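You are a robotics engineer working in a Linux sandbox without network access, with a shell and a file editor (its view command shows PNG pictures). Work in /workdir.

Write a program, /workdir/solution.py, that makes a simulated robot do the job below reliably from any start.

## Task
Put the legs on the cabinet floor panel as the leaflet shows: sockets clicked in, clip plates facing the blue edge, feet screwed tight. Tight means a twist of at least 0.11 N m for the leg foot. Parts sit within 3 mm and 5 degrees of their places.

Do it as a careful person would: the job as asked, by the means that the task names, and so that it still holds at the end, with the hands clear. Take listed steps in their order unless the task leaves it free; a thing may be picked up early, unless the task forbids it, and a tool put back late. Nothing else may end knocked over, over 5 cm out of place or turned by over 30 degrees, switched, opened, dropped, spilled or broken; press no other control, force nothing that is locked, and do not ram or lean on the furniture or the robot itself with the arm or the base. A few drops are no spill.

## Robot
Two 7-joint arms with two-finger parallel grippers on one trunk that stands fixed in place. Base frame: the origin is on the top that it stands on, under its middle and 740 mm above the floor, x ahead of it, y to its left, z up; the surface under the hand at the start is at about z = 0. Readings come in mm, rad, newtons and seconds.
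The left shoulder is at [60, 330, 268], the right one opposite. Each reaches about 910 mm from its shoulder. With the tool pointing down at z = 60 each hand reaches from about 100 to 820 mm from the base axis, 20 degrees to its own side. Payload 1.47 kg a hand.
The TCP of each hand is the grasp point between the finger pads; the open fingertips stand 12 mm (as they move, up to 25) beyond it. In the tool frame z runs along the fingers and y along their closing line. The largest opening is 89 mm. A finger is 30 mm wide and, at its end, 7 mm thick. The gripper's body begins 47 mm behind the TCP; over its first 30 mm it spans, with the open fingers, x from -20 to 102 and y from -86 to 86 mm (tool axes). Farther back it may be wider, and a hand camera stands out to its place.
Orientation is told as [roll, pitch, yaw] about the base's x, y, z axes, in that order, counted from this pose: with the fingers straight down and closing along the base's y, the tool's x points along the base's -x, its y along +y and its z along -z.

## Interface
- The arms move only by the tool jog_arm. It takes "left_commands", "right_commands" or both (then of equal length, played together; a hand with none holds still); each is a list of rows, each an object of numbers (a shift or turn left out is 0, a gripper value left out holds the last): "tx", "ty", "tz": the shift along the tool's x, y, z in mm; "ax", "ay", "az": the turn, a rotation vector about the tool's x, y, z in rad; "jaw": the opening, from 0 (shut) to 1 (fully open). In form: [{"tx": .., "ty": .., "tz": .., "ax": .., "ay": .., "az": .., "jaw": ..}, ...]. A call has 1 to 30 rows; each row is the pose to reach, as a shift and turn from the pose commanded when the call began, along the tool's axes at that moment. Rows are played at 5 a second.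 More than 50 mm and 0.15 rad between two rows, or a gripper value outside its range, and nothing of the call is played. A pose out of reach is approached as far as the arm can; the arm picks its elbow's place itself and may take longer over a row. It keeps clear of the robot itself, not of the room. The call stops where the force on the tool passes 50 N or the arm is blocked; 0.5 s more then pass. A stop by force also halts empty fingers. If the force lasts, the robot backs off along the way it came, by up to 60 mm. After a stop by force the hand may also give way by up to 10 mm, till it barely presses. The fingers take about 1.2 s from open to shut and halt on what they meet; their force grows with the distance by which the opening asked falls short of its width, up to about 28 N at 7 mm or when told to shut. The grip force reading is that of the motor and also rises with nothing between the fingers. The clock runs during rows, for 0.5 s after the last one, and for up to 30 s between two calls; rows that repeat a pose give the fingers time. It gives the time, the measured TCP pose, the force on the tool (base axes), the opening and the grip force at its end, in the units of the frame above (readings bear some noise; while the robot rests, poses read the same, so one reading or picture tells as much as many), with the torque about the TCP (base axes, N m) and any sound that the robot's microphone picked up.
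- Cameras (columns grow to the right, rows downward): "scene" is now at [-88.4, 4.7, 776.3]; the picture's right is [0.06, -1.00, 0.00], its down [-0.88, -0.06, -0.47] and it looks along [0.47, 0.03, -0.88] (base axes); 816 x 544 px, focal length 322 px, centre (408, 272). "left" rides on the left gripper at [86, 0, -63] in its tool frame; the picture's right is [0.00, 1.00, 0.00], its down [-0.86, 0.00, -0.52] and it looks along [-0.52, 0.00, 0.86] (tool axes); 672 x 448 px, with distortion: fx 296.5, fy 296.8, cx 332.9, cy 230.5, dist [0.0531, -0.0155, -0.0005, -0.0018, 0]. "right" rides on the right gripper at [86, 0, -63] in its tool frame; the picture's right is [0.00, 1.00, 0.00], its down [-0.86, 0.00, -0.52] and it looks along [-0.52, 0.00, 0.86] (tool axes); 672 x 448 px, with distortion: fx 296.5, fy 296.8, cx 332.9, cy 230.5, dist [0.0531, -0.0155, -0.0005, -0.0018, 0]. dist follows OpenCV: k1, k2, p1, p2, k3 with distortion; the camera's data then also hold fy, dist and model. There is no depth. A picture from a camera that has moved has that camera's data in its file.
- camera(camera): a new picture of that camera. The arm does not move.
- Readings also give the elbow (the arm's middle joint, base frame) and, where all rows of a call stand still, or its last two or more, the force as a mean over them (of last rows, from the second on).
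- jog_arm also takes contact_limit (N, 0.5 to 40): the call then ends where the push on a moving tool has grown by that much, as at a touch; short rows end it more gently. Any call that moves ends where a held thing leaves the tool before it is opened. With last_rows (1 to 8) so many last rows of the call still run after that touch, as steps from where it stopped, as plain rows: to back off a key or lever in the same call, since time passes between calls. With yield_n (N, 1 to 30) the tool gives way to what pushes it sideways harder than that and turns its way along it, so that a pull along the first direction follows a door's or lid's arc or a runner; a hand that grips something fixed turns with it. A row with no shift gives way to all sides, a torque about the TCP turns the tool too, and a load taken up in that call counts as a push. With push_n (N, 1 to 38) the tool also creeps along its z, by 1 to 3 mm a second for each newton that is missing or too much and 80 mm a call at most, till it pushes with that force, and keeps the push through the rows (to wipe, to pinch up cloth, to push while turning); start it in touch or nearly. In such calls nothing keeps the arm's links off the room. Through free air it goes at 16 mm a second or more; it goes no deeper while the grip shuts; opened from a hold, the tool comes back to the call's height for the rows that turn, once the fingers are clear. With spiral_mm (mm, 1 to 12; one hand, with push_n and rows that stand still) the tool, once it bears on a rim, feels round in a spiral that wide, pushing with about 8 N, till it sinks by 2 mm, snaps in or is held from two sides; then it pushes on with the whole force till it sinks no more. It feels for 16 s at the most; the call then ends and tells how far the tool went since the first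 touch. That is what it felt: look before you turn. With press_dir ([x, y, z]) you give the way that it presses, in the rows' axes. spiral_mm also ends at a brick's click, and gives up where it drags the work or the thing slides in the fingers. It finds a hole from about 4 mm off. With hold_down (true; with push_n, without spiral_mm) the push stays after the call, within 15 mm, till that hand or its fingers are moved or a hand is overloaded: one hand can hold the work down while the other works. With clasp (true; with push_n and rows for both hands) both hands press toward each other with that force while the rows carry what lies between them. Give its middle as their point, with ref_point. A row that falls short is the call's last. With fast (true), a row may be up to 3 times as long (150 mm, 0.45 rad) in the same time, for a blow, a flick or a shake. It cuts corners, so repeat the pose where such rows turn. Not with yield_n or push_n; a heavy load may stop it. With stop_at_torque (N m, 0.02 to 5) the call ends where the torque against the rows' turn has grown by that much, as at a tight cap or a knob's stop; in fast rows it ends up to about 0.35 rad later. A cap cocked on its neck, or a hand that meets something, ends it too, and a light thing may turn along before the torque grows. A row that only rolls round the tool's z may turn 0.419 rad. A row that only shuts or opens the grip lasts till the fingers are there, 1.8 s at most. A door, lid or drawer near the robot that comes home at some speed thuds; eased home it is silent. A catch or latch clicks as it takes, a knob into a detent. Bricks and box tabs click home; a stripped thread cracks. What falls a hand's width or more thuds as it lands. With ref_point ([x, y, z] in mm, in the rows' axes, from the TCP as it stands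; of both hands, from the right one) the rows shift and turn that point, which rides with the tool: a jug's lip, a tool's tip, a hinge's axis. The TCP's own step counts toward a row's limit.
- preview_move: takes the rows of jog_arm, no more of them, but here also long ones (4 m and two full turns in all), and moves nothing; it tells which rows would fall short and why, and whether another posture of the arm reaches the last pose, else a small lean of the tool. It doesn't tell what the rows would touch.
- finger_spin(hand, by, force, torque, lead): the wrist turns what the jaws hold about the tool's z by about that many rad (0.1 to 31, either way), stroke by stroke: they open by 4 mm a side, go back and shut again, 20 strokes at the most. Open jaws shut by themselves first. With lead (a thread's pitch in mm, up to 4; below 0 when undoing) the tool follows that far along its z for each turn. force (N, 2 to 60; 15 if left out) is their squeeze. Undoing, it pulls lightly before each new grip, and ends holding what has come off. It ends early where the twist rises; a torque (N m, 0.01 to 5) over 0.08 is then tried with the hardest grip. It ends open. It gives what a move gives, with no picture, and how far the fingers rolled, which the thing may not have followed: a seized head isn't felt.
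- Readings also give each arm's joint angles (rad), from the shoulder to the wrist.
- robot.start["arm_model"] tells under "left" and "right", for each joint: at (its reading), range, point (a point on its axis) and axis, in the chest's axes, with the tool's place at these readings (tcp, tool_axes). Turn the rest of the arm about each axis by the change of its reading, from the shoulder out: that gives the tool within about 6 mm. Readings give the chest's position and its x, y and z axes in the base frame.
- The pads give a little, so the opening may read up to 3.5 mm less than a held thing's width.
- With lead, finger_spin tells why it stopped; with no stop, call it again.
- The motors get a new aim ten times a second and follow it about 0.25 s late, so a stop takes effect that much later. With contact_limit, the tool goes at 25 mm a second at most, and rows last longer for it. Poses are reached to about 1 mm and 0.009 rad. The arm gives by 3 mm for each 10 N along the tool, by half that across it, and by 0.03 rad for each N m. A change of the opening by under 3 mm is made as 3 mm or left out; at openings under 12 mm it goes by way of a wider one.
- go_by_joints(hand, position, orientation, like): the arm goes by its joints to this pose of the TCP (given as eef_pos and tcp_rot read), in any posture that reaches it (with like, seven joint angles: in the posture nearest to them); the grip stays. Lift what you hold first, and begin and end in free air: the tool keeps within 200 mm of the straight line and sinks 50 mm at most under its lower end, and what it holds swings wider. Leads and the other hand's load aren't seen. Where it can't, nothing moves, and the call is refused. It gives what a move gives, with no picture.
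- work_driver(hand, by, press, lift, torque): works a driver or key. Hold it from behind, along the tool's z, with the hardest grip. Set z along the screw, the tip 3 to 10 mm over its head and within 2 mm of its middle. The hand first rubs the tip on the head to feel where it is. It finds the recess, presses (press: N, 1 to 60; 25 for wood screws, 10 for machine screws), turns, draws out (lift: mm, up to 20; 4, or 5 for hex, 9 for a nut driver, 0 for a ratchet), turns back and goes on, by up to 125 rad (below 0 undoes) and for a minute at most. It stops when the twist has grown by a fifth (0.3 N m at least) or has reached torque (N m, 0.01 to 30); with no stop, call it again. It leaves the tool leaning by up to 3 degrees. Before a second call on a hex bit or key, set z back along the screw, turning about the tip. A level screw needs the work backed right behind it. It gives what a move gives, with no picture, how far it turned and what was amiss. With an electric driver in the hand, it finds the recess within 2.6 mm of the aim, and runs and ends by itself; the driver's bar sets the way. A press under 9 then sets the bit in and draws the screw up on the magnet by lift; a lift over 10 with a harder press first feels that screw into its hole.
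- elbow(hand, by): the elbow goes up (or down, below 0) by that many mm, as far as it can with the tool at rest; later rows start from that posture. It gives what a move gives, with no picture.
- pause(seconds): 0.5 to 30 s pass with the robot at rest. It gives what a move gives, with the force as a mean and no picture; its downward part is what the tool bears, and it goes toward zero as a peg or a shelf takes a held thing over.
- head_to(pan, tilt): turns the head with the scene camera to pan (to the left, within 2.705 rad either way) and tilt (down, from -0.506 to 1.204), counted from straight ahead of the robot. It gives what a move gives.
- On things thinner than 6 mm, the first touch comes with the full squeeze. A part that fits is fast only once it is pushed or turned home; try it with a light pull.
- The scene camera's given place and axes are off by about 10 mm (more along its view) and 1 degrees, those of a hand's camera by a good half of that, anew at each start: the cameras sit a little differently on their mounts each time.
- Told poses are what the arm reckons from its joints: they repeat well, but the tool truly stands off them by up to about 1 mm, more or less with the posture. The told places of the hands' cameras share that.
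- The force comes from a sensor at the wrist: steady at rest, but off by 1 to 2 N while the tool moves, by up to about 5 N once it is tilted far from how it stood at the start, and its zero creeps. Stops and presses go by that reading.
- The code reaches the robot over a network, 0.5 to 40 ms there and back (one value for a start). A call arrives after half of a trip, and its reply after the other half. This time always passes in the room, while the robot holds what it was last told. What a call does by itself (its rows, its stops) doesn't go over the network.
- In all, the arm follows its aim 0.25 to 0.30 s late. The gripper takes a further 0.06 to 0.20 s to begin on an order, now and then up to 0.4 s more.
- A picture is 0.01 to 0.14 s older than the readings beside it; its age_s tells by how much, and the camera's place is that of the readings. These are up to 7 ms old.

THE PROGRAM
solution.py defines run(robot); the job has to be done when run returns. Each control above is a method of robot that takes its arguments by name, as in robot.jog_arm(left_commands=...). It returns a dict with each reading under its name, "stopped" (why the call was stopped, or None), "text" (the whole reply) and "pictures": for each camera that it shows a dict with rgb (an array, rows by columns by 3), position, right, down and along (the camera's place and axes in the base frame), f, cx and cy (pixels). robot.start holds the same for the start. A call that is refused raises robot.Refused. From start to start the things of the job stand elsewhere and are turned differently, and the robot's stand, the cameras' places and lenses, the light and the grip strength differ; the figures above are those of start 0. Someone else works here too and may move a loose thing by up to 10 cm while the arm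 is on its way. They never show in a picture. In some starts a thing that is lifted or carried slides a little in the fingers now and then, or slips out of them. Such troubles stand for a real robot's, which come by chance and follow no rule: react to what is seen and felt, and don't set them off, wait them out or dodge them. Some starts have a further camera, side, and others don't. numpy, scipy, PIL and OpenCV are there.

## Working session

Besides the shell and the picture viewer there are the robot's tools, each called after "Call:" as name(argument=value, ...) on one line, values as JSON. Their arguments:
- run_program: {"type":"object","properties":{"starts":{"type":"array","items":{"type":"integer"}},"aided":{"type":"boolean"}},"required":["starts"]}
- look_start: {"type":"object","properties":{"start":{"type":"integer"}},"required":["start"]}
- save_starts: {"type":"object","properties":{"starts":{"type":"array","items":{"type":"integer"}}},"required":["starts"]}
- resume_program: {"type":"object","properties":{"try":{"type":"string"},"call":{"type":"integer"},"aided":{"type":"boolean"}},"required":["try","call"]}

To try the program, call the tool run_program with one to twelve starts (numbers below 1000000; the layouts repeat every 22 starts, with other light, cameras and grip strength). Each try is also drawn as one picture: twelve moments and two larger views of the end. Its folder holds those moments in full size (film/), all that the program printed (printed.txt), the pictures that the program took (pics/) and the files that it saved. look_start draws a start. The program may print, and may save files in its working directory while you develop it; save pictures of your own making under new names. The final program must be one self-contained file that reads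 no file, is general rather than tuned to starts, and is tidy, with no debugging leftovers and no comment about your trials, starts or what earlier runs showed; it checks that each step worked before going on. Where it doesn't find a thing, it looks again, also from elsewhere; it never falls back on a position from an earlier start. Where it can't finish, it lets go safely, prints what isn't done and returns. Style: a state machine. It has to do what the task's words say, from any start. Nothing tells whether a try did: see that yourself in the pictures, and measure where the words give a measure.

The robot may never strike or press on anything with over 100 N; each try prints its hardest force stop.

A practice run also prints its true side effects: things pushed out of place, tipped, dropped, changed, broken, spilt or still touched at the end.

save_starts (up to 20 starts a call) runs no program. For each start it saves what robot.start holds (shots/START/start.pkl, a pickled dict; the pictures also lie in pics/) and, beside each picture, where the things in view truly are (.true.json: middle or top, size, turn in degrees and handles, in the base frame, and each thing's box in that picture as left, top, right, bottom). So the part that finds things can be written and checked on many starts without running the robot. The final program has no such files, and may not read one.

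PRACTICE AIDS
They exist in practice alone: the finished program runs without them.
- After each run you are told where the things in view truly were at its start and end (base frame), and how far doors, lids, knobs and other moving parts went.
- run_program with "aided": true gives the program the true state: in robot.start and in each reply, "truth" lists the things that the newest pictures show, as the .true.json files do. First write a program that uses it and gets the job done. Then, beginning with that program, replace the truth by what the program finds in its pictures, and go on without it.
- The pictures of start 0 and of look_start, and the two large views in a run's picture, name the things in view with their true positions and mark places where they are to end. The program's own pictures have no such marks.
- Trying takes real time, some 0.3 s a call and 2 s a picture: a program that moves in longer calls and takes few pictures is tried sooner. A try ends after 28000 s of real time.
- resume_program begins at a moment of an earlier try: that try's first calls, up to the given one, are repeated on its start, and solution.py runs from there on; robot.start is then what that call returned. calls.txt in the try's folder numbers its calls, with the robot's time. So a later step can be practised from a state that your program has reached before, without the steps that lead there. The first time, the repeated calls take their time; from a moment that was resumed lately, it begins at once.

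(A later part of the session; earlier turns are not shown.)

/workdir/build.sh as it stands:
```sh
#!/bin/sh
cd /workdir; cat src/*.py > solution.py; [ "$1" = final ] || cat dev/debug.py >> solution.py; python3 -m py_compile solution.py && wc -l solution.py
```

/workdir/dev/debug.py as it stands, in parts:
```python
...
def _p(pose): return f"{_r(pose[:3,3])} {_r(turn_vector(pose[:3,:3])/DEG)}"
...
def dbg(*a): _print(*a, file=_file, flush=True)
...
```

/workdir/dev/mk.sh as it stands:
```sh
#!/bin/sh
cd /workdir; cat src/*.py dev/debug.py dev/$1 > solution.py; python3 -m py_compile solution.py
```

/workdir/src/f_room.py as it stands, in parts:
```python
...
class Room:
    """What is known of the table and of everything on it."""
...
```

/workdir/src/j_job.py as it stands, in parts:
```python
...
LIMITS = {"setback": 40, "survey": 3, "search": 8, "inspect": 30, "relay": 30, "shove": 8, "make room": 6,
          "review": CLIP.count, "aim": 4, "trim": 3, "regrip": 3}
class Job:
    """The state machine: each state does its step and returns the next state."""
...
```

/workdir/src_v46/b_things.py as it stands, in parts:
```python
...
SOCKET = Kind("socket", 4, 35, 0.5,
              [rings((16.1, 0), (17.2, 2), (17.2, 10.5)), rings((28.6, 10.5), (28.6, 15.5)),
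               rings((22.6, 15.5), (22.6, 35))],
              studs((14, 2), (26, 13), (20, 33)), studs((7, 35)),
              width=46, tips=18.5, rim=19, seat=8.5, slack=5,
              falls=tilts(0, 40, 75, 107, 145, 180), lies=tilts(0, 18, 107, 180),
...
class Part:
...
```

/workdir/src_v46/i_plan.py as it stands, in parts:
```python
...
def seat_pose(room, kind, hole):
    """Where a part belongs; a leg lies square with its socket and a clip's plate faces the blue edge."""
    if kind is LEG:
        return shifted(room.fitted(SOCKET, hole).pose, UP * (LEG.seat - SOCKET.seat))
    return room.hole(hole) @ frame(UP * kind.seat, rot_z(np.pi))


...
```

```bash
cd /workdir && cat dev/x47.py; echo ------; cat dev/x48.py; echo ------; cat src/d_panel.py | head -130
```

```text
# does a finger that is wedged in a clip's ring come free when it slides down?
def _run(robot):
    arm = Arm(robot, 'right', dict(robot.start)); arm.tare()
    z0 = arm.pose()[2, 3]
    def to(z, step=10, limit=6): arm.feel(UP * (z - arm.pose()[2, 3]), step, limit)
    def peek(tag):
        to(z0 + 30); v = arm.look(); dbg('PRINT', tag, _n[0])
    def slide():
        for _ in range(7): arm.nudge([-UP, -UP])
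    peek('as it was')
    to(z0); slide(); peek('after slide')
    for k in range(8):
        to(z0 + 1); arm.grip(0); to(z0 + 30); to(z0 + 8, 4, 4); arm.feel(-UP * 14, 1, 2.5); arm.release()
        if k % 2: arm.feel(-UP * 7, 1, 12)
        peek(f'round {k} slide {k % 2}')
------

# why does the side pinch fall short?
def _run(robot):
    arm = Arm(robot, 'left', dict(robot.start))
    clip = frame((175, 310, 43.5), rot_z(np.pi - 2.7 * DEG))
    here = arm.pose()
    grip = min(turning_grips(), key=lambda g: row_count(backed(clip @ g.pose, HOVER), here))
    pose = clip @ grip.pose
    dbg('PRINT', _p(pose), row_count(backed(pose, HOVER), here), _r(posture('left', pose), 2), _r(arm.read('joint angles'), 2))
    for name, poses in (('pose', [pose]), ('line', line(here, pose, 20)), ('lift', [pose] + lift_way(pose))):
        dbg('PRINT', name, robot.preview_move(left_commands=arm.rows_to(poses))['text'][:700])
    for g in turning_grips()[10:]:
        p = clip @ g.pose
        if row_count(backed(p, HOVER), here) < 3:
            dbg('PRINT', round(g.lean / DEG), _r(p[:3, 3]), robot.preview_move(left_commands=arm.rows_to([backed(p, HOVER), p]))['text'][:300])
------
# ----------------------------------------------------------------------------------- the panel

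def balance(views, spots, colour):
    """Set each camera's gain so that most of these spots come out in this colour."""
    for eye in {view.eye for view in views}:
        colours = np.vstack([view.aim(eye.mount).colours(spots) for view in views if view.eye is eye])
        if len(colours) > 30:
            eye.gain = colour / np.median(colours + 0.5, 0)
    for view in views:
        view.refresh()


def search_panel(views):
    """Rough pose of the bright wooden rectangle in these views, and how well it stands out."""
    balance(views, block(np.arange(100, 450, 10), np.arange(-500, 501, 10), [0]), TABLE_COLOUR)
    grid = Grid((350, 0), 500, 5)
    total, seen = 0, 1e-3
    for view in views:
        pale_wood = ramp(view.warm / np.maximum(view.bright, 0.34), 0.08, 0.2) * ramp(view.bright, 0.62, 0.88)
        value, shown = grid.read(view, pale_wood, PANEL_TOP)
        total, seen = total + value * shown, seen + shown
    shade = ((total - 0.45 * seen) / np.maximum(seen, 1)).astype(np.float32)
    offsets = Grid((0, 0), 290, 5).points
    best = (-1.0, None)
    for yaw in np.arange(-90, 90, 2) * DEG:
        beyond = (np.abs(offsets @ rot_z(yaw))[..., :2] - PANEL_HALF).max(-1)
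        inside, around = beyond < 0, (beyond > 0) & (beyond < 40)
        score = cv2.filter2D(shade, -1, inside / inside.sum() - around / around.sum(), borderType=cv2.BORDER_CONSTANT)
        cell = np.unravel_index(score.argmax(), score.shape)
        if score[cell] > best[0]:
            best = (score[cell], frame(grid.points[cell], rot_z(yaw)))
    return best[1], best[0]


def panel_outline():
    """Points on the holes' rims and the panel's edges, their normals into the wood, and which are edges."""
    points = [circle(HOLE_RADIUS, PANEL_TOP, 32) + (*hole, 0) for hole in HOLES]
    normals = [circle(1, 0, 32)] * 4
    long_side = np.linspace(-190, 190, 36)
    short_side = np.r_[np.linspace(-132, -36, 12), np.linspace(36, 132, 12)]
    for sign in (-1, 1):
        x, y = sign * PANEL_HALF
        points += [block([x], long_side, [PANEL_TOP]), block(short_side, [y], [PANEL_TOP])]
        normals += [np.tile([-sign, 0, 0], (36, 1)), np.tile([0, -sign, 0], (24, 1))]
    points = np.vstack(points)
    return points, np.vstack(normals), np.arange(len(points)) >= 4 * 32


PANEL_POINTS, PANEL_NORMALS, PANEL_EDGE = panel_outline()


def match_panel(view, panel, reach, hidden=None):
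    """Indices of the outline points that the view shows, the pixels found for them, and their normals."""
    points, inward = apply(panel, PANEL_POINTS), PANEL_NORMALS @ panel[:3, :3].T
    pixels = view.project(points)
    along = unit(view.project(points + np.cross(UP, inward)) - pixels)
    normals = np.stack([-along[:, 1], along[:, 0]], 1)
    normals *= np.sign(((view.project(points + inward) - pixels) * normals).sum(1))[:, None]
    side_face_seen = PANEL_EDGE & (((view.centre - points) * inward).sum(1) < -10)
    near = np.linalg.norm(points - view.centre, axis=1) < 640
    use = np.flatnonzero(view.shows(pixels, hidden) & near & ~side_face_seen)
    offsets, rise = view.find_edges(view.bright, pixels[use], normals[use], reach)
    good = rise > 0.04
    return use[good], (pixels[use] + normals[use] * offsets[:, None])[good], normals[use][good]


def calibrate(views, panel):
    """Fit the panel's pose and the cameras' mounts to the panel's outline.

    Gives the panel's pose and the share of the outline points found that agree with the fit."""
    eyes = list(dict.fromkeys(view.eye for view in views))
    slots = [3 + 6 * eyes.index(view.eye) for view in views]
    values = np.concatenate([panel[:2, 3], [yaw_of(panel)]] + [eye.mount for eye in eyes])
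    spread = np.tile([6, 6, 6, 0.012, 0.012, 0.012], len(eyes))

    def pose_of(v):
        return frame((v[0], v[1], 0), rot_z(v[2]))

    def misses(v, matches):
        points = apply(pose_of(v), PANEL_POINTS)
        return np.concatenate([((view.aim(v[slot:slot + 6]).project(points[use]) - found) * normals).sum(1)
                               for view, slot, (use, found, normals) in zip(views, slots, matches)] + [v[3:] / spread])

    for reach in (16, 10, 5, 3, 2.5):
        matches = [match_panel(view.aim(values[slot:slot + 6]), pose_of(values), reach)
                   for view, slot in zip(views, slots)]
        fit = least_squares(misses, values, args=(matches,), loss="cauchy", f_scale=reach / 6, x_scale="jac",
                            max_nfev=10)
        values = fit.x
    for index, eye in enumerate(eyes):
        eye.mount = values[3 + 6 * index:9 + 6 * index]
    panel, middle = pose_of(values), np.linspace(-100, 100, 12)
    balance(views, apply(panel, block(middle, middle, [PANEL_TOP])), PANEL_COLOUR)
    return panel, np.mean(np.abs(fit.fun) < 1)


def refit_panel(view, panel, near, hidden):
    """The panel's pose as this one view shows it, true above all close to the given point."""
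    spread, values = np.array([1.5, 1.5, 0.25, 0.003]), np.zeros(4)

    def pose_of(v):
        return frame(near + v[:3], rot_z(v[3])) @ frame(-near) @ panel

    def misses(v, use, found, normals):
        points = apply(pose_of(v), PANEL_POINTS[use])
        weight = 0.4 / np.hypot(1, np.linalg.norm(points - near, axis=1) / 90)
        return np.r_[((view.project(points) - found) * normals).sum(1) * weight, 0.3 * v / spread]

    for reach in (5, 2.5):
        values = least_squares(misses, values, args=match_panel(view, pose_of(values), reach, hidden),
                               loss="cauchy", f_scale=reach / 10, x_scale=spread, max_nfev=10).x
    return pose_of(values)


def face_blue_edge(views, panel):
    """The panel's pose, turned if need be so that the blue edge, with FRONT printed along it, lies at -x."""
    ink = {}
    for sign in (-1, 1):
        strip = apply(panel, block(sign * np.arange(102, 132), np.arange(-40, 40), [PANEL_TOP]))
        shares = []
        for view in views:
            pixels = view.project(strip)
            if view.shows(pixels).mean() > 0.9:
                values = sample(view.bright, pixels[view.shows(pixels)])
                shares.append(np.mean(values < 0.7 * np.percentile(values, 80)))
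        ink[sign] = np.median(shares) if shares else 0.0
    return panel if ink[-1] >= ink[1] else panel @ frame(axes=rot_z(np.pi))
```

```bash
cd /workdir && cat > dev/x49.py <<'E'

# resume 498 with three sockets already fitted; stop once the fourth is in
_init = Room.__init__
def _room(self, *a):
    _init(self, *a)
    for h in (0, 1, 3): self.parts.append(Part(SOCKET, seat_pose(self, SOCKET, h), hole=h, done=True, fast=True))
Room.__init__ = _room
_cal = calibrate
def calibrate(views, panel):
    p, a = _cal(views, panel); dbg('agreement', a, _p(p)); return p, 1.0
_steps = Job.open_steps
def open_steps(self):
    steps = _steps(self)
    return steps if any(kind is SOCKET for kind, _ in steps) else []
Job.open_steps = open_steps
LIMITS['review'] = 0
E
dev/mk.sh x49.py && sed -n 186,192p runs/048_start498/calls.txt
```

```text
186 298.7 s jog_arm
187 299.9 s jog_arm
188 301.2 s jog_arm
189 301.2 s camera
190 305.7 s jog_arm
191 307.9 s go_by_joints
192 309.3 s go_by_joints
```

Call:
resume_program(try="048_start498", call=193, aided=false)

```text
start 498: the program ran to its end; ended at 600 s after 160 calls; force stops 0; side effects: none; picture: runs/049_start498/film.png
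truly, at the start (base frame, mm): cabinet leg middle [39.0, 488.0, 52.0], turned 120.0 degrees; toe kick clip middle [71.0, 216.0, 10.0], turned -94.0 degrees; cabinet leg middle [69.0, -180.0, 52.0], turned 35.0 degrees; toe kick clip middle [124.0, -71.0, 10.0], turned -103.0 degrees; cabinet leg middle [476.0, 481.0, 52.0], turned -159.0 degrees; cabinet leg middle [295.0, -411.0, 52.0], turned 110.0 degrees; leg socket middle [269.0, -140.0, 18.0], turned -60.0 degrees; leg foot middle [386.0, -299.0, 19.0], turned -16.0 degrees; leg socket middle [307.0, 543.0, 18.0], turned -2.0 degrees; leg foot middle [410.0, 377.0, 19.0], turned 150.0 degrees; leg socket middle [435.0, -165.0, 18.0], turned -37.0 degrees; leg foot middle [186.0, -325.0, 19.0], turned 126.0 degrees; leaflet middle [562.0, 131.0, 133.0], turned -90.0 degrees
truly, at the end (base frame, mm): cabinet leg middle [310.0, 122.0, 71.0], turned -15.0 degrees; toe kick clip middle [71.0, 216.0, 10.0], turned -94.0 degrees; cabinet leg middle [69.0, -180.0, 52.0], turned 35.0 degrees; toe kick clip middle [124.0, -71.0, 10.0], turned -103.0 degrees; cabinet leg middle [476.0, 481.0, 52.0], turned -159.0 degrees; cabinet leg middle [295.0, -411.0, 52.0], turned 110.0 degrees; leg socket middle [395.0, 260.0, 26.0], turned -45.0 degrees; leg foot middle [178.0, 561.0, 19.0], turned -137.0 degrees; leg socket middle [395.0, -20.0, 26.0], turned 29.0 degrees; leg foot middle [386.0, -299.0, 19.0], turned -16.0 degrees; leg socket middle [225.0, 260.0, 26.0], turned -92.0 degrees; leg foot middle [410.0, 377.0, 19.0], turned 150.0 degrees; leg socket middle [225.0, -20.0, 26.0], turned -36.0 degrees; leg foot middle [186.0, -325.0, 19.0], turned 126.0 degrees
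All parts are fitted.
```

```bash
cd /workdir && ./build.sh final && md5sum solution.py && d=$(ls -d runs/* | tail -1) && echo $d && grep -v "^   [0-9]" $d/debug.txt | cut -c1-260 | tail -70
```

```text
2298 solution.py
6d118790589bf896873b68b7b32a1242  solution.py
runs/049_start498
== survey cpu1
agreement 0.8084606345475911 [309.8, 121.4, 0.0] [0.0, 0.0, 0.1]
== calibrate_closely cpu10
agreement 0.8 [310.6, 120.5, 0.0] [0.0, 0.0, 0.0]
== choose cpu27
  loose [('f', 410.0, 378.0, 0.9), ('f', 178.0, 562.0, 1.0), ('l', 476.0, 482.0, 0.9), ('l', 41.0, 489.0, 0.9), ('s', 32.0, 420.0, 0.7), ('c', 79.0, 215.0, 0.9), ('l', 68.0, -180.0, 0.9), ('f', 386.0, -298.0, 1.0), ('f', 186.0, -323.0, 0.9), ('c', 131.0, -73.0
== shove cpu27
== make_room cpu31
== pick cpu31 left leg [40.9, 489.2, 0.0] hole None lean 20 room 17 op 52
  load leg s0.73 in tool [16.84, 0.09, 72.52] ax[-19.5, -0.0] yaw65.4 moved [0.0, -0.3, -0.0] [-0.0, 0.0, 15.8]
== put_down cpu32
  load leg s0.72 in tool [16.1, -0.29, 72.63] ax[-19.4, -0.0] yaw65.2 moved [-0.7, -0.5, 0.1] [-0.1, 0.0, 0.2]
== choose cpu39
  loose [('f', 410.0, 378.0, 0.9), ('f', 178.0, 562.0, 1.0), ('l', 476.0, 482.0, 0.9), ('s', 32.0, 420.0, 0.7), ('c', 79.0, 215.0, 0.9), ('l', 68.0, -180.0, 0.9), ('f', 386.0, -298.0, 1.0), ('f', 186.0, -323.0, 0.9), ('c', 131.0, -73.0, 0.9), ('l', 295.0, -411
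== pick cpu39 left socket [31.9, 420.0, 0.0] hole None lean 30 room 17 op 60
== choose cpu39
  loose [('f', 410.0, 378.0, 0.9), ('f', 178.0, 562.0, 1.0), ('l', 476.0, 482.0, 0.9), ('s', 32.0, 420.0, 0.7, '?'), ('c', 79.0, 215.0, 0.9), ('l', 68.0, -180.0, 0.9), ('f', 386.0, -298.0, 1.0), ('f', 186.0, -323.0, 0.9), ('c', 131.0, -73.0, 0.9), ('l', 295.0,
== inspect cpu39
== choose cpu50
  loose [('f', 410.0, 378.0, 0.9), ('f', 178.0, 562.0, 1.0), ('l', 476.0, 482.0, 0.9), ('c', 79.0, 215.0, 0.9), ('l', 68.0, -180.0, 0.9), ('f', 386.0, -298.0, 1.0), ('f', 186.0, -323.0, 0.9), ('c', 131.0, -73.0, 0.9), ('l', 295.0, -411.0, 0.9), ('l', 311.0, 12
== shove cpu50
== choose cpu52
  loose [('f', 410.0, 378.0, 0.9), ('f', 178.0, 562.0, 1.0), ('l', 476.0, 482.0, 0.9), ('c', 79.0, 215.0, 0.9), ('l', 68.0, -180.0, 0.9), ('f', 386.0, -298.0, 1.0), ('f', 186.0, -323.0, 0.9), ('c', 131.0, -73.0, 0.9), ('l', 295.0, -411.0, 0.9), ('l', 311.0, 12
== inspect cpu52
== choose cpu62
  loose [('f', 410.0, 378.0, 0.9), ('f', 178.0, 562.0, 1.0), ('l', 476.0, 482.0, 0.9), ('c', 79.0, 215.0, 0.9), ('l', 68.0, -180.0, 0.9), ('f', 386.0, -298.0, 1.0), ('f', 186.0, -323.0, 0.9), ('c', 131.0, -73.0, 0.9), ('l', 295.0, -411.0, 0.9), ('l', 311.0, 12
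== pick cpu63 left socket [211.8, 396.3, -0.8] hole None lean 20 room 17 op 60
== choose cpu63
  loose [('f', 410.0, 378.0, 0.9), ('f', 178.0, 562.0, 1.0), ('l', 476.0, 482.0, 0.9), ('c', 79.0, 215.0, 0.9), ('l', 68.0, -180.0, 0.9), ('f', 386.0, -298.0, 1.0), ('f', 186.0, -323.0, 0.9), ('c', 131.0, -73.0, 0.9), ('l', 295.0, -411.0, 0.9), ('l', 311.0, 12
== pick cpu64 left socket [212.6, 396.2, 0.0] hole None lean 20 room 17 op 60
  load socket s0.75 in tool [8.2, -0.53, 44.54] ax[-19.8, 0.2] yaw71.0 moved [-0.7, -0.4, -0.3] [0.1, -0.0, 0.0]
== put_down cpu64
  load socket s0.83 in tool [7.61, 0.18, 44.64] ax[-19.9, 0.2] yaw71.0 moved [0.5, -0.8, 0.1] [0.1, -0.0, 0.0]
== choose cpu66
  loose [('f', 410.0, 378.0, 0.9), ('f', 178.0, 562.0, 1.0), ('l', 476.0, 482.0, 0.9), ('c', 79.0, 215.0, 0.9), ('l', 68.0, -180.0, 0.9), ('f', 386.0, -298.0, 1.0), ('f', 186.0, -323.0, 0.9), ('c', 131.0, -73.0, 0.9), ('l', 295.0, -411.0, 0.9), ('l', 311.0, 12
== pick cpu67 left socket [310.6, 40.5, 19.0] hole 2 lean 0 room 17 op 60
== choose cpu67
  loose [('f', 410.0, 378.0, 0.9), ('f', 178.0, 562.0, 1.0), ('l', 476.0, 482.0, 0.9), ('c', 79.0, 215.0, 0.9), ('l', 68.0, -180.0, 0.9), ('f', 386.0, -298.0, 1.0), ('f', 186.0, -323.0, 0.9), ('c', 131.0, -73.0, 0.9), ('l', 295.0, -411.0, 0.9), ('l', 310.0, 12
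== pick cpu68 left socket [311.1, 39.9, 19.0] hole 2 lean 0 room 17 op 60
  load socket s0.81 in tool [0.89, -0.05, 42.14] ax[-0.2, -0.1] yaw-100.0 moved [-0.0, -0.5, -0.0] [-0.0, 0.0, -0.0]
== aim cpu69
  load socket s0.82 in tool [0.82, 0.71, 42.07] ax[-0.2, -0.1] yaw-100.0 moved [-0.7, 0.2, 0.1] [-0.0, 0.0, -0.0]
  panel [-0.53, -0.65, 0.14] -0.03
== insert cpu70
== click cpu70
== let_go cpu70
== check cpu70
  panel [-0.1, -0.09, -0.0] 0.03
  fitted socket 2 s1.00 off [0.1, 0.3, -0.2] [-0.1, 0.2, 44.6]
== choose cpu70
  loose [('f', 410.0, 378.0, 0.9), ('f', 178.0, 562.0, 1.0), ('l', 476.0, 482.0, 0.9), ('c', 79.0, 215.0, 0.9), ('l', 68.0, -180.0, 0.9), ('f', 386.0, -298.0, 1.0), ('f', 186.0, -323.0, 0.9), ('c', 131.0, -73.0, 0.9), ('l', 295.0, -411.0, 0.9), ('l', 310.0, 12
== finish cpu70
PRINT All parts are fitted.
```

```bash
cd /workdir && cp solution.py solution_final_v47.py.txt && cp -r src src_v47 && cat src/*.py | cmp - solution.py && grep -c "dbg\|pickle" solution.py; md5sum solution.py
```

```text
0
6d118790589bf896873b68b7b32a1242  solution.py
```

Call:
run_program(starts=[510,512,513,514,515,517,518,520,521,524,526,527], aided=false)

```text
start 510: the program ran to its end; ended at 1506 s after 815 calls; force stops 0; side effects: none; picture: runs/050_start510/film.png
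truly, at the start (base frame, mm): cabinet leg middle [367.0, 271.0, 52.0], turned -121.0 degrees; toe kick clip middle [336.0, 466.0, 10.0], turned -141.0 degrees; cabinet leg middle [397.0, -464.0, 52.0], turned 175.0 degrees; toe kick clip middle [291.0, -284.0, 10.0], turned -164.0 degrees; cabinet leg middle [305.0, 339.0, 52.0], turned -41.0 degrees; cabinet leg middle [509.0, -455.0, 52.0], turned -110.0 degrees; leg socket middle [119.0, -8.0, 18.0], turned 58.0 degrees; leg foot middle [407.0, 379.0, 19.0], turned -91.0 degrees; leg socket middle [435.0, -264.0, 18.0], turned 67.0 degrees; leg socket middle [250.0, 215.0, 18.0], turned 15.0 degrees; leg foot middle [613.0, 293.0, 19.0], turned -84.0 degrees; leg socket middle [361.0, -375.0, 18.0], turned -160.0 degrees; leg foot middle [169.0, -212.0, 19.0], turned 50.0 degrees; leaflet middle [605.0, -55.0, 133.0], turned -91.0 degrees
truly, at the end (base frame, mm): cabinet leg middle [445.0, -170.0, 78.0], turned -71.0 degrees; toe kick clip middle [269.0, 110.0, 53.0], turned -91.0 degrees; cabinet leg middle [275.0, 110.0, 78.0], turned -160.0 degrees; toe kick clip middle [269.0, -170.0, 53.0], turned -92.0 degrees; cabinet leg middle [445.0, 110.0, 78.0], turned -114.0 degrees; cabinet leg middle [275.0, -170.0, 78.0], turned -35.0 degrees; leg socket middle [275.0, -170.0, 26.0], turned 57.0 degrees; leg foot middle [275.0, 110.0, 125.0], turned -153.0 degrees; leg socket middle [445.0, 110.0, 26.0], turned -112.0 degrees; leg foot middle [445.0, -170.0, 125.0], turned -172.0 degrees; leg socket middle [275.0, 110.0, 26.0], turned -69.0 degrees; leg foot middle [445.0, 110.0, 125.0], turned 156.0 degrees; leg socket middle [445.0, -170.0, 26.0], turned -69.0 degrees; leg foot middle [275.0, -170.0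, 125.0], turned -12.0 degrees
All parts are fitted.

start 512: the program ran to its end; ended at 1549 s after 866 calls; force stops 0; side effects: none; picture: runs/050_start512/film.png
truly, at the start (base frame, mm): cabinet leg middle [372.0, 326.0, 52.0], turned -124.0 degrees; toe kick clip middle [142.0, 255.0, 10.0], turned 71.0 degrees; cabinet leg middle [323.0, -265.0, 52.0], turned 77.0 degrees; toe kick clip middle [250.0, -363.0, 10.0], turned -88.0 degrees; cabinet leg middle [570.0, 281.0, 52.0], turned -157.0 degrees; cabinet leg middle [530.0, -510.0, 52.0], turned -51.0 degrees; leg socket middle [483.0, 258.0, 18.0], turned -148.0 degrees; leg foot middle [367.0, 455.0, 19.0], turned 71.0 degrees; leg socket middle [419.0, -377.0, 18.0], turned 164.0 degrees; leg socket middle [97.0, 106.0, 18.0], turned 136.0 degrees; leg foot middle [270.0, 191.0, 19.0], turned -149.0 degrees; leg socket middle [384.0, -556.0, 18.0], turned -132.0 degrees; leg foot middle [248.0, -287.0, 19.0], turned -19.0 degrees; leaflet middle [614.0, -41.0, 133.0], turned -87.0 degrees
truly, at the end (base frame, mm): cabinet leg middle [275.0, 110.0, 78.0], turned 162.0 degrees; toe kick clip middle [269.0, 110.0, 53.0], turned -91.0 degrees; cabinet leg middle [445.0, 110.0, 78.0], turned 30.0 degrees; toe kick clip middle [269.0, -170.0, 53.0], turned -90.0 degrees; cabinet leg middle [275.0, -170.0, 78.0], turned -134.0 degrees; cabinet leg middle [445.0, -170.0, 78.0], turned 44.0 degrees; leg socket middle [445.0, 110.0, 26.0], turned 122.0 degrees; leg foot middle [445.0, 110.0, 125.0], turned -66.0 degrees; leg socket middle [275.0, 110.0, 26.0], turned 164.0 degrees; leg foot middle [445.0, -170.0, 125.0], turned 71.0 degrees; leg socket middle [445.0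, -170.0, 26.0], turned -134.0 degrees; leg foot middle [275.0, -170.0, 125.0], turned -61.0 degrees; leg socket middle [275.0, -170.0, 26.0], turned -42.0 degrees; leg foot middle [275.0, 110.0, 125.0], turned -7.0 degrees
All parts are fitted.

start 513: the program ran to its end; ended at 1535 s after 831 calls; force stops 0; side effects: none; picture: runs/050_start513/film.png
truly, at the start (base frame, mm): cabinet leg middle [520.0, 398.0, 52.0], turned -94.0 degrees; toe kick clip middle [637.0, 418.0, 10.0], turned 129.0 degrees; cabinet leg middle [455.0, -351.0, 52.0], turned 34.0 degrees; toe kick clip middle [79.0, -231.0, 10.0], turned 143.0 degrees; cabinet leg middle [416.0, 450.0, 52.0], turned -150.0 degrees; cabinet leg middle [614.0, -319.0, 52.0], turned 69.0 degrees; leg socket middle [190.0, 275.0, 18.0], turned 7.0 degrees; leg foot middle [98.0, 34.0, 19.0], turned -85.0 degrees; leg socket middle [303.0, -182.0, 18.0], turned -36.0 degrees; leg foot middle [204.0, -248.0, 19.0], turned 25.0 degrees; leg socket middle [329.0, 571.0, 18.0], turned -139.0 degrees; leg foot middle [322.0, 452.0, 19.0], turned 143.0 degrees; leg socket middle [514.0, -182.0, 18.0], turned -20.0 degrees; leg foot middle [343.0, -293.0, 19.0], turned 52.0 degrees; leaflet middle [615.0, 88.0, 133.0], turned -92.0 degrees
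truly, at the end (base frame, mm): cabinet leg middle [275.0, 210.0, 78.0], turned -139.0 degrees; toe kick clip middle [268.0, 209.0, 53.0], turned -90.0 degrees; cabinet leg middle [275.0, -70.0, 78.0], turned 52.0 degrees; toe kick clip middle [268.0, -70.0, 53.0], turned -88.0 degrees; cabinet leg middle [445.0, 210.0, 78.0], turned 81.0 degrees; cabinet leg middle [445.0, -70.0, 78.0], turned 155.0 degrees; leg socket middle [445.0, 210.0, 26.0], turned -98.0 degrees; leg foot middle [275.0, -70.0, 125.0], turned -57.0 degrees; leg socket middle [275.0, -70.0, 26.0], turned -36.0 degrees; leg foot middle [445.0, 210.0, 125.0], turned -97.0 degrees; leg socket middle [275.0, 210.0, 26.0], turned 131.0 degrees; leg foot middle [275.0, 210.0, 125.0], turned 68.0 degrees; leg socket middle [445.0, -70.0, 26.0], turned 67.0 degrees; leg foot middle [445.0, -70.0, 125.0], turned 155.0 degrees
All parts are fitted.

start 514: the program ran to its end; ended at 1590 s after 847 calls; force stops 0; side effects: none; picture: runs/050_start514/film.png
truly, at the start (base frame, mm): cabinet leg middle [578.0, 497.0, 52.0], turned 105.0 degrees; toe kick clip middle [258.0, 510.0, 10.0], turned -5.0 degrees; cabinet leg middle [531.0, -253.0, 52.0], turned 169.0 degrees; toe kick clip middle [214.0, -371.0, 10.0], turned -179.0 degrees; cabinet leg middle [419.0, 309.0, 52.0], turned 97.0 degrees; cabinet leg middle [618.0, -209.0, 52.0], turned -121.0 degrees; leg socket middle [425.0, 498.0, 18.0], turned 24.0 degrees; leg foot middle [190.0, 113.0, 19.0], turned -111.0 degrees; leg foot middle [212.0, -284.0, 19.0], turned 100.0 degrees; leg socket middle [322.0, 352.0, 18.0], turned -91.0 degrees; leg foot middle [221.0, 315.0, 19.0], turned -105.0 degrees;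 leg socket middle [301.0, -270.0, 18.0], turned -64.0 degrees; leg foot middle [502.0, -385.0, 19.0], turned -111.0 degrees; leaflet middle [612.0, 50.0, 133.0], turned -88.0 degrees
truly, at the end (base frame, mm): cabinet leg middle [275.0, 210.0, 78.0], turned -3.0 degrees; toe kick clip middle [268.0, 210.0, 53.0], turned -90.0 degrees; cabinet leg middle [275.0, -70.0, 78.0], turned -156.0 degrees; toe kick clip middle [268.0, -70.0, 53.0], turned -90.0 degrees; cabinet leg middle [445.0, 210.0, 78.0], turned 23.0 degrees; cabinet leg middle [445.0, -70.0, 78.0], turned -3.0 degrees; leg socket middle [445.0, 210.0, 26.0], turned -66.0 degrees; leg foot middle [445.0, -70.0, 125.0], turned -8.0 degrees; leg socket middle [445.0, -70.0, 26.0], turned 179.0 degrees; leg foot middle [445.0, 210.0, 125.0], turned -20.0 degrees; leg socket middle [275.0, 210.0, 26.0], turned 179.0 degrees; leg foot middle [275.0, 210.0, 125.0], turned 118.0 degrees; leg socket middle [275.0, -70.0, 26.0], turned 26.0 degrees; leg foot middle [275.0, -70.0, 125.0], turned -52.0 degrees
All parts are fitted.

start 515: the program ran to its end; ended at 1835 s after 1084 calls; force stops 0; side effects: none; picture: runs/050_start515/film.png
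truly, at the start (base frame, mm): cabinet leg middle [198.0, 393.0, 52.0], turned -123.0 degrees; toe kick clip middle [33.0, 100.0, 10.0], turned 111.0 degrees; cabinet leg middle [351.0, -199.0, 53.0], turned 75.0 degrees; toe kick clip middle [243.0, -236.0, 10.0], turned 66.0 degrees; cabinet leg middle [251.0, 252.0, 52.0], turned 171.0 degrees; cabinet leg middle [365.0, -457.0, 52.0], turned -69.0 degrees; leg socket middle [406.0, 269.0, 18.0], turned -64.0 degrees; leg foot middle [242.0, 484.0, 19.0], turned -122.0 degrees; leg foot middle [11.0, -175.0, 19.0], turned -79.0 degrees; leg socket middle [505.0, 492.0, 18.0], turned 138.0 degrees; leg foot middle [67.0, 197.0, 19.0], turned -131.0 degrees; leg socket middle [453.0, -301.0, 18.0], turned -110.0 degrees; leg foot middle [372.0, -346.0, 19.0], turned 91.0 degrees; leaflet middle [570.0, 19.0, 133.0], turned -87.0 degrees
truly, at the end (base frame, mm): cabinet leg middle [395.0, 160.0, 78.0], turned 96.0 degrees; toe kick clip middle [218.0, -120.0, 53.0], turned -90.0 degrees; cabinet leg middle [225.0, 160.0, 78.0], turned -10.0 degrees; toe kick clip middle [219.0, 160.0, 53.0], turned -89.0 degrees; cabinet leg middle [225.0, -120.0, 78.0], turned 158.0 degrees; cabinet leg middle [395.0, -120.0, 78.0], turned 24.0 degrees; leg socket middle [395.0, -120.0, 26.0], turned -64.0 degrees; leg foot middle [225.0, 160.0, 125.0], turned 147.0 degrees; leg socket middle [395.0, 160.0, 26.0], turned 8.0 degrees; leg foot middle [395.0, -120.0, 125.0], turned -82.0 degrees; leg socket middle [225.0, 160.0, 26.0], turned -98.0 degrees; leg foot middle [395.0, 160.0, 125.0], turned -106.0 degrees; leg socket middle [225.0, -120.0, 26.0], turned -20.0 degrees; leg foot middle [225.0, -120.0, 125.0], turned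 154.0 degrees
Setback: the socket slipped out of the fingers
All parts are fitted.

start 517: the program ran to its end; ended at 666 s after 396 calls; force stops 0; side effects: none; picture: runs/050_start517/film.png
truly, at the start (base frame, mm): cabinet leg middle [383.0, 615.0, 52.0], turned 101.0 degrees; toe kick clip middle [165.0, 398.0, 10.0], turned 128.0 degrees; cabinet leg middle [324.0, -237.0, 52.0], turned -45.0 degrees; toe kick clip middle [55.0, -132.0, 10.0], turned 94.0 degrees; cabinet leg middle [182.0, 552.0, 52.0], turned 80.0 degrees; cabinet leg middle [53.0, -204.0, 52.0], turned -85.0 degrees; leg socket middle [292.0, 568.0, 18.0], turned -23.0 degrees; leg foot middle [53.0, 228.0, 19.0], turned -119.0 degrees; leg socket middle [231.0, -320.0, 18.0], turned -106.0 degrees; leg foot middle [144.0, -68.0, 19.0], turned -55.0 degrees; leg socket middle [540.0, 462.0, 18.0], turned -110.0 degrees; leg foot middle [72.0, 432.0, 19.0], turned 33.0 degrees; leg socket middle [240.0, -168.0, 18.0], turned -82.0 degrees; leg foot middle [411.0, -185.0, 19.0], turned -70.0 degrees; leaflet middle [525.0, 131.0, 133.0], turned -93.0 degrees
truly, at the end (base frame, mm): cabinet leg middle [345.0, 30.0, 78.0], turned 160.0 degrees; toe kick clip middle [169.0, 310.0, 53.0], turned -94.0 degrees; cabinet leg middle [175.0, 30.0, 78.0], turned 97.0 degrees; toe kick clip middle [168.0, 30.0, 53.0], turned -88.0 degrees; cabinet leg middle [345.0, 310.0, 78.0], turned -113.0 degrees; cabinet leg middle [175.0, 310.0, 78.0], turned 166.0 degrees; leg socket middle [345.0, 310.0, 26.0], turned 157.0 degrees; leg foot middle [53.0, 228.0, 19.0], turned -119.0 degrees; leg socket middle [175.0, 310.0, 26.0], turned -104.0 degrees; leg foot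 middle [144.0, -68.0, 19.0], turned -55.0 degrees; leg socket middle [345.0, 30.0, 26.0], turned -111.0 degrees; leg foot middle [72.0, 432.0, 19.0], turned 33.0 degrees; leg socket middle [175.0, 30.0, 26.0], turned -82.0 degrees; leg foot middle [411.0, -185.0, 19.0], turned -70.0 degrees
Setback: the left arm would fall short
Setback: the left arm would fall short
Setback: the left arm would fall short
Not done: clip 1, foot 1, foot 2, foot 3, foot 4

start 518: the program ran to its end; ended at 1556 s after 870 calls; force stops 0; side effects: none; picture: runs/050_start518/film.png
truly, at the start (base frame, mm): cabinet leg middle [352.0, 261.0, 52.0], turned -71.0 degrees; toe kick clip middle [358.0, 380.0, 10.0], turned 137.0 degrees; cabinet leg middle [386.0, -309.0, 52.0], turned 82.0 degrees; toe kick clip middle [265.0, -389.0, 10.0], turned -69.0 degrees; cabinet leg middle [603.0, 336.0, 52.0], turned -25.0 degrees; cabinet leg middle [86.0, -197.0, 52.0], turned -142.0 degrees; leg foot middle [139.0, 181.0, 19.0], turned -44.0 degrees; leg socket middle [286.0, -484.0, 18.0], turned -10.0 degrees; leg foot middle [182.0, -211.0, 19.0], turned 166.0 degrees; leg socket middle [519.0, 452.0, 18.0], turned 101.0 degrees; leg foot middle [182.0, 364.0, 19.0], turned 69.0 degrees; leg socket middle [289.0, -278.0, 18.0], turned -170.0 degrees; leg foot middle [421.0, -420.0, 19.0], turned 27.0 degrees; leaflet middle [578.0, 41.0, 133.0], turned -89.0 degrees
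truly, at the end (base frame, mm): cabinet leg middle [395.0, 160.0, 78.0], turned -158.0 degrees; toe kick clip middle [218.0, 160.0, 53.0], turned -89.0 degrees; cabinet leg middle [225.0, -120.0, 78.0], turned 99.0 degrees; toe kick clip middle [219.0, -120.0, 53.0], turned -91.0 degrees; cabinet leg middle [225.0, 160.0, 78.0], turned -170.0 degrees; cabinet leg middle [395.0, -120.0, 78.0], turned -102.0 degrees; leg socket middle [395.0, 160.0, 26.0], turned -156.0 degrees; leg foot middle [225.0, 160.0, 125.0], turned -166.0 degrees; leg socket middle [395.0, -120.0, 26.0], turned 170.0 degrees; leg foot middle [395.0, -120.0, 125.0], turned 73.0 degrees; leg socket middle [225.0, 160.0, 26.0], turned 12.0 degrees; leg foot middle [395.0, 160.0, 125.0], turned -111.0 degrees; leg socket middle [225.0, -120.0, 26.0], turned -80.0 degrees; leg foot middle [225.0, -120.0, 125.0], turned 85.0 degrees
All parts are fitted.

start 520: the program ran to its end; ended at 1658 s after 916 calls; force stops 0; side effects: none; picture: runs/050_start520/film.png
truly, at the start (base frame, mm): cabinet leg middle [39.0, 488.0, 52.0], turned 120.0 degrees; toe kick clip middle [71.0, 216.0, 10.0], turned -94.0 degrees; cabinet leg middle [69.0, -180.0, 52.0], turned 35.0 degrees; toe kick clip middle [124.0, -71.0, 10.0], turned -103.0 degrees; cabinet leg middle [476.0, 481.0, 52.0], turned -159.0 degrees; cabinet leg middle [295.0, -411.0, 52.0], turned 110.0 degrees; leg socket middle [241.0, 437.0, 18.0], turned 71.0 degrees; leg foot middle [178.0, 561.0, 19.0], turned -137.0 degrees; leg socket middle [269.0, -140.0, 18.0], turned -60.0 degrees; leg foot middle [386.0, -299.0, 19.0], turned -16.0 degrees; leg socket middle [307.0, 543.0, 18.0], turned -2.0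 degrees; leg foot middle [410.0, 377.0, 19.0], turned 150.0 degrees; leg socket middle [435.0, -165.0, 18.0], turned -37.0 degrees; leg foot middle [186.0, -325.0, 19.0], turned 126.0 degrees; leaflet middle [562.0, 131.0, 133.0], turned -90.0 degrees
truly, at the end (base frame, mm): cabinet leg middle [395.0, 260.0, 78.0], turned -94.0 degrees; toe kick clip middle [219.0, 260.0, 53.0], turned -90.0 degrees; cabinet leg middle [395.0, -20.0, 78.0], turned 117.0 degrees; toe kick clip middle [218.0, -20.0, 53.0], turned -91.0 degrees; cabinet leg middle [225.0, 260.0, 78.0], turned 70.0 degrees; cabinet leg middle [225.0, -20.0, 78.0], turned -129.0 degrees; leg socket middle [225.0, 260.0, 26.0], turned 72.0 degrees; leg foot middle [395.0, 260.0, 125.0], turned 41.0 degrees; leg socket middle [395.0, -20.0, 26.0], turned 29.0 degrees; leg foot middle [225.0, -20.0, 125.0], turned 87.0 degrees; leg socket middle [395.0, 260.0, 26.0], turned 178.0 degrees; leg foot middle [225.0, 260.0, 125.0], turned 73.0 degrees; leg socket middle [225.0, -20.0, 26.0], turned -37.0 degrees; leg foot middle [395.0, -20.0, 125.0], turned 3.0 degrees
Setback: go_by_joints was refused: it found no way there; nothing moved
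All parts are fitted.

start 521: the program ran to its end; ended at 1511 s after 893 calls; force stops 0; side effects: none; picture: runs/050_start521/film.png
truly, at the start (base frame, mm): cabinet leg middle [542.0, 438.0, 52.0], turned 61.0 degrees; toe kick clip middle [161.0, 235.0, 10.0], turned -54.0 degrees; cabinet leg middle [455.0, -250.0, 52.0], turned -13.0 degrees; toe kick clip middle [354.0, -286.0, 10.0], turned -77.0 degrees; cabinet leg middle [380.0, 318.0, 52.0], turned -7.0 degrees; cabinet leg middle [147.0, -227.0, 52.0], turned -98.0 degrees; leg socket middle [113.0, 61.0, 18.0], turned 20.0 degrees; leg foot middle [391.0, 423.0, 19.0], turned 29.0 degrees; leg socket middle [514.0, -509.0, 18.0], turned -60.0 degrees; leg socket middle [384.0, 229.0, 18.0], turned 63.0 degrees; leg foot middle [548.0, 261.0, 19.0], turned 143.0 degrees; leg socket middle [466.0, -371.0, 18.0], turned 34.0 degrees; leg foot middle [217.0, -329.0, 19.0], turned 68.0 degrees; leaflet middle [618.0, -98.0, 133.0], turned -92.0 degrees
truly, at the end (base frame, mm): cabinet leg middle [275.0, 110.0, 78.0], turned 18.0 degrees; toe kick clip middle [269.0, 110.0, 53.0], turned -90.0 degrees; cabinet leg middle [275.0, -170.0, 78.0], turned 29.0 degrees; toe kick clip middle [269.0, -170.0, 53.0], turned -89.0 degrees; cabinet leg middle [445.0, 110.0, 78.0], turned -119.0 degrees; cabinet leg middle [445.0, -170.0, 78.0], turned -58.0 degrees; leg socket middle [275.0, 110.0, 26.0], turned -70.0 degrees; leg foot middle [445.0, 110.0, 125.0], turned -105.0 degrees; leg socket middle [275.0, -170.0, 26.0], turned 31.0 degrees; leg foot middle [275.0, -170.0, 125.0], turned -118.0 degrees; leg socket middle [445.0, 110.0, 26.0], turned -27.0 degrees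; leg foot middle [275.0, 110.0, 125.0], turned 96.0 degrees; leg socket middle [445.0, -170.0, 26.0], turned 124.0 degrees; leg foot middle [445.0, -170.0, 125.0], turned -157.0 degrees
Setback: the socket did not go in
All parts are fitted.

start 524: the program ran to its end; ended at 1813 s after 1043 calls; force stops 0; side effects: none; picture: runs/050_start524/film.png
truly, at the start (base frame, mm): cabinet leg middle [305.0, 485.0, 52.0], turned 33.0 degrees; toe kick clip middle [229.0, 412.0, 10.0], turned 2.0 degrees; cabinet leg middle [166.0, -310.0, 52.0], turned 117.0 degrees; toe kick clip middle [471.0, -240.0, 10.0], turned 35.0 degrees; cabinet leg middle [320.0, 382.0, 52.0], turned 165.0 degrees; cabinet leg middle [29.0, -112.0, 52.0], turned 73.0 degrees; leg socket middle [44.0, 224.0, 18.0], turned -169.0 degrees; leg socket middle [225.0, -145.0, 18.0], turned 78.0 degrees; leg foot middle [319.0, -382.0, 19.0], turned 176.0 degrees; leg socket middle [-15.0, 447.0, 18.0], turned 24.0 degrees; leg foot middle [441.0, 383.0, 19.0], turned 94.0 degrees; leg socket middle [130.0, -177.0, 18.0], turned 52.0 degrees; leg foot middle [-23.0, -228.0, 19.0], turned -156.0 degrees; leaflet middle [507.0, 80.0, 133.0], turned -90.0 degrees
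truly, at the end (base frame, mm): cabinet leg middle [345.0, 260.0, 78.0], turned -144.0 degrees; toe kick clip middle [168.0, 260.0, 53.0], turned -89.0 degrees; cabinet leg middle [175.0, 260.0, 78.0], turned 99.0 degrees; toe kick clip middle [167.0, -19.0, 53.0], turned -90.0 degrees; cabinet leg middle [175.0, -20.0, 78.0], turned 168.0 degrees; cabinet leg middle [345.0, -20.0, 78.0], turned -129.0 degrees; leg socket middle [175.0, 260.0, 26.0], turned -79.0 degrees; leg foot middle [345.0, 260.0, 125.0], turned -148.0 degrees; leg socket middle [175.0, -20.0, 26.0], turned 78.0 degrees; leg foot middle [175.0, -20.0, 125.0], turned -110.0 degrees; leg socket middle [345.0, 260.0, 26.0], turned -52.0 degrees; leg foot middle [175.0, 260.0, 125.0], turned 18.0 degrees; leg socket middle [345.0, -20.0, 26.0], turned 52.0 degrees; leg foot middle [345.0, -20.0, 125.0], turned 160.0 degrees
truly, parts that move: jack handle turns from 0 (shut) to 40 (open) degrees: -0 at the start, -0 to -0 on the way, -0 at the end
Setback: the leg did not go in
Setback: go_by_joints was refused: it found no way there; nothing moved
Setback: go_by_joints was refused: it found no way there; nothing moved
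Setback: the right arm has no free way
All parts are fitted.

start 526: the program ran to its end; ended at 1478 s after 834 calls; force stops 0; side effects: none; picture: runs/050_start526/film.png
truly, at the start (base frame, mm): cabinet leg middle [440.0, 358.0, 52.0], turned -129.0 degrees; toe kick clip middle [90.0, 125.0, 10.0], turned -141.0 degrees; cabinet leg middle [485.0, -347.0, 52.0], turned -89.0 degrees; toe kick clip middle [595.0, -290.0, 10.0], turned 165.0 degrees; cabinet leg middle [473.0, 252.0, 52.0], turned 48.0 degrees; cabinet leg middle [649.0, -428.0, 52.0], turned -139.0 degrees; leg socket middle [204.0, 354.0, 18.0], turned -44.0 degrees; leg foot middle [337.0, 429.0, 19.0], turned 136.0 degrees; leg socket middle [372.0, -457.0, 18.0], turned 35.0 degrees; leg foot middle [464.0, -264.0, 19.0], turned -145.0 degrees; leg socket middle [383.0, 274.0, 18.0], turned 173.0 degrees; leg foot middle [271.0, 221.0, 19.0], turned 58.0 degrees; leg socket middle [208.0, -426.0, 18.0], turned -47.0 degrees; leg foot middle [304.0, -268.0, 19.0], turned -34.0 degrees; leaflet middle [630.0, -25.0, 133.0], turned -89.0 degrees
truly, at the end (base frame, mm): cabinet leg middle [275.0, 110.0, 78.0], turned -154.0 degrees; toe kick clip middle [268.0, -170.0, 53.0], turned -89.0 degrees; cabinet leg middle [275.0, -170.0, 78.0], turned -10.0 degrees; toe kick clip middle [268.0, 110.0, 53.0], turned -92.0 degrees; cabinet leg middle [445.0, 110.0, 78.0], turned -17.0 degrees; cabinet leg middle [445.0, -170.0, 78.0], turned 34.0 degrees; leg socket middle [445.0, 110.0, 26.0], turned 165.0 degrees; leg foot middle [445.0, 110.0, 125.0], turned 0.0 degrees; leg socket middle [445.0, -170.0, 26.0], turned 125.0 degrees; leg foot middle [275.0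, 110.0, 125.0], turned -86.0 degrees; leg socket middle [275.0, -170.0, 26.0], turned 172.0 degrees; leg foot middle [275.0, -170.0, 125.0], turned 41.0 degrees; leg socket middle [275.0, 110.0, 26.0], turned 28.0 degrees; leg foot middle [445.0, -170.0, 125.0], turned 23.0 degrees
All parts are fitted.

start 527: the program ran to its end; ended at 1466 s after 804 calls; force stops 0; side effects: none; picture: runs/050_start527/film.png
truly, at the start (base frame, mm): cabinet leg middle [291.0, 292.0, 52.0], turned 167.0 degrees; toe kick clip middle [463.0, 406.0, 10.0], turned 114.0 degrees; cabinet leg middle [626.0, -204.0, 52.0], turned -59.0 degrees; toe kick clip middle [165.0, -264.0, 10.0], turned -112.0 degrees; cabinet leg middle [466.0, 533.0, 52.0], turned 104.0 degrees; cabinet leg middle [325.0, -284.0, 52.0], turned 26.0 degrees; leg socket middle [282.0, 378.0, 18.0], turned -133.0 degrees; leg foot middle [67.0, 232.0, 19.0], turned -1.0 degrees; leg socket middle [455.0, -338.0, 18.0], turned 43.0 degrees; leg foot middle [418.0, -198.0, 19.0], turned -136.0 degrees; leg socket middle [363.0, 533.0, 18.0], turned 66.0 degrees; leg foot middle [213.0, 482.0, 19.0], turned 89.0 degrees; leg socket middle [338.0, -415.0, 18.0], turned 125.0 degrees; leg foot middle [612.0, -284.0, 19.0], turned 153.0 degrees; leaflet middle [617.0, 66.0, 133.0], turned -86.0 degrees
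truly, at the end (base frame, mm): cabinet leg middle [275.0, 210.0, 78.0], turned 153.0 degrees; toe kick clip middle [268.0, 210.0, 53.0], turned -91.0 degrees; cabinet leg middle [445.0, -70.0, 78.0], turned -57.0 degrees; toe kick clip middle [269.0, -70.0, 53.0], turned -91.0 degrees; cabinet leg middle [275.0, -70.0, 78.0], turned 131.0 degrees; cabinet leg middle [445.0, 210.0, 78.0], turned -44.0 degrees; leg socket middle [445.0, 210.0, 26.0], turned 48.0 degrees; leg foot middle [445.0, 210.0, 125.0], turned 43.0 degrees; leg socket middle [275.0, -70.0, 26.0], turned 133.0 degrees; leg foot middle [275.0, -70.0, 125.0], turned -103.0 degrees; leg socket middle [275.0, 210.0, 26.0], turned -25.0 degrees; leg foot middle [275.0, 210.0, 125.0], turned -3.0 degrees; leg socket middle [445.0, -70.0, 26.0], turned -145.0 degrees; leg foot middle [445.0, -70.0, 125.0], turned -89.0 degrees
All parts are fitted.
```

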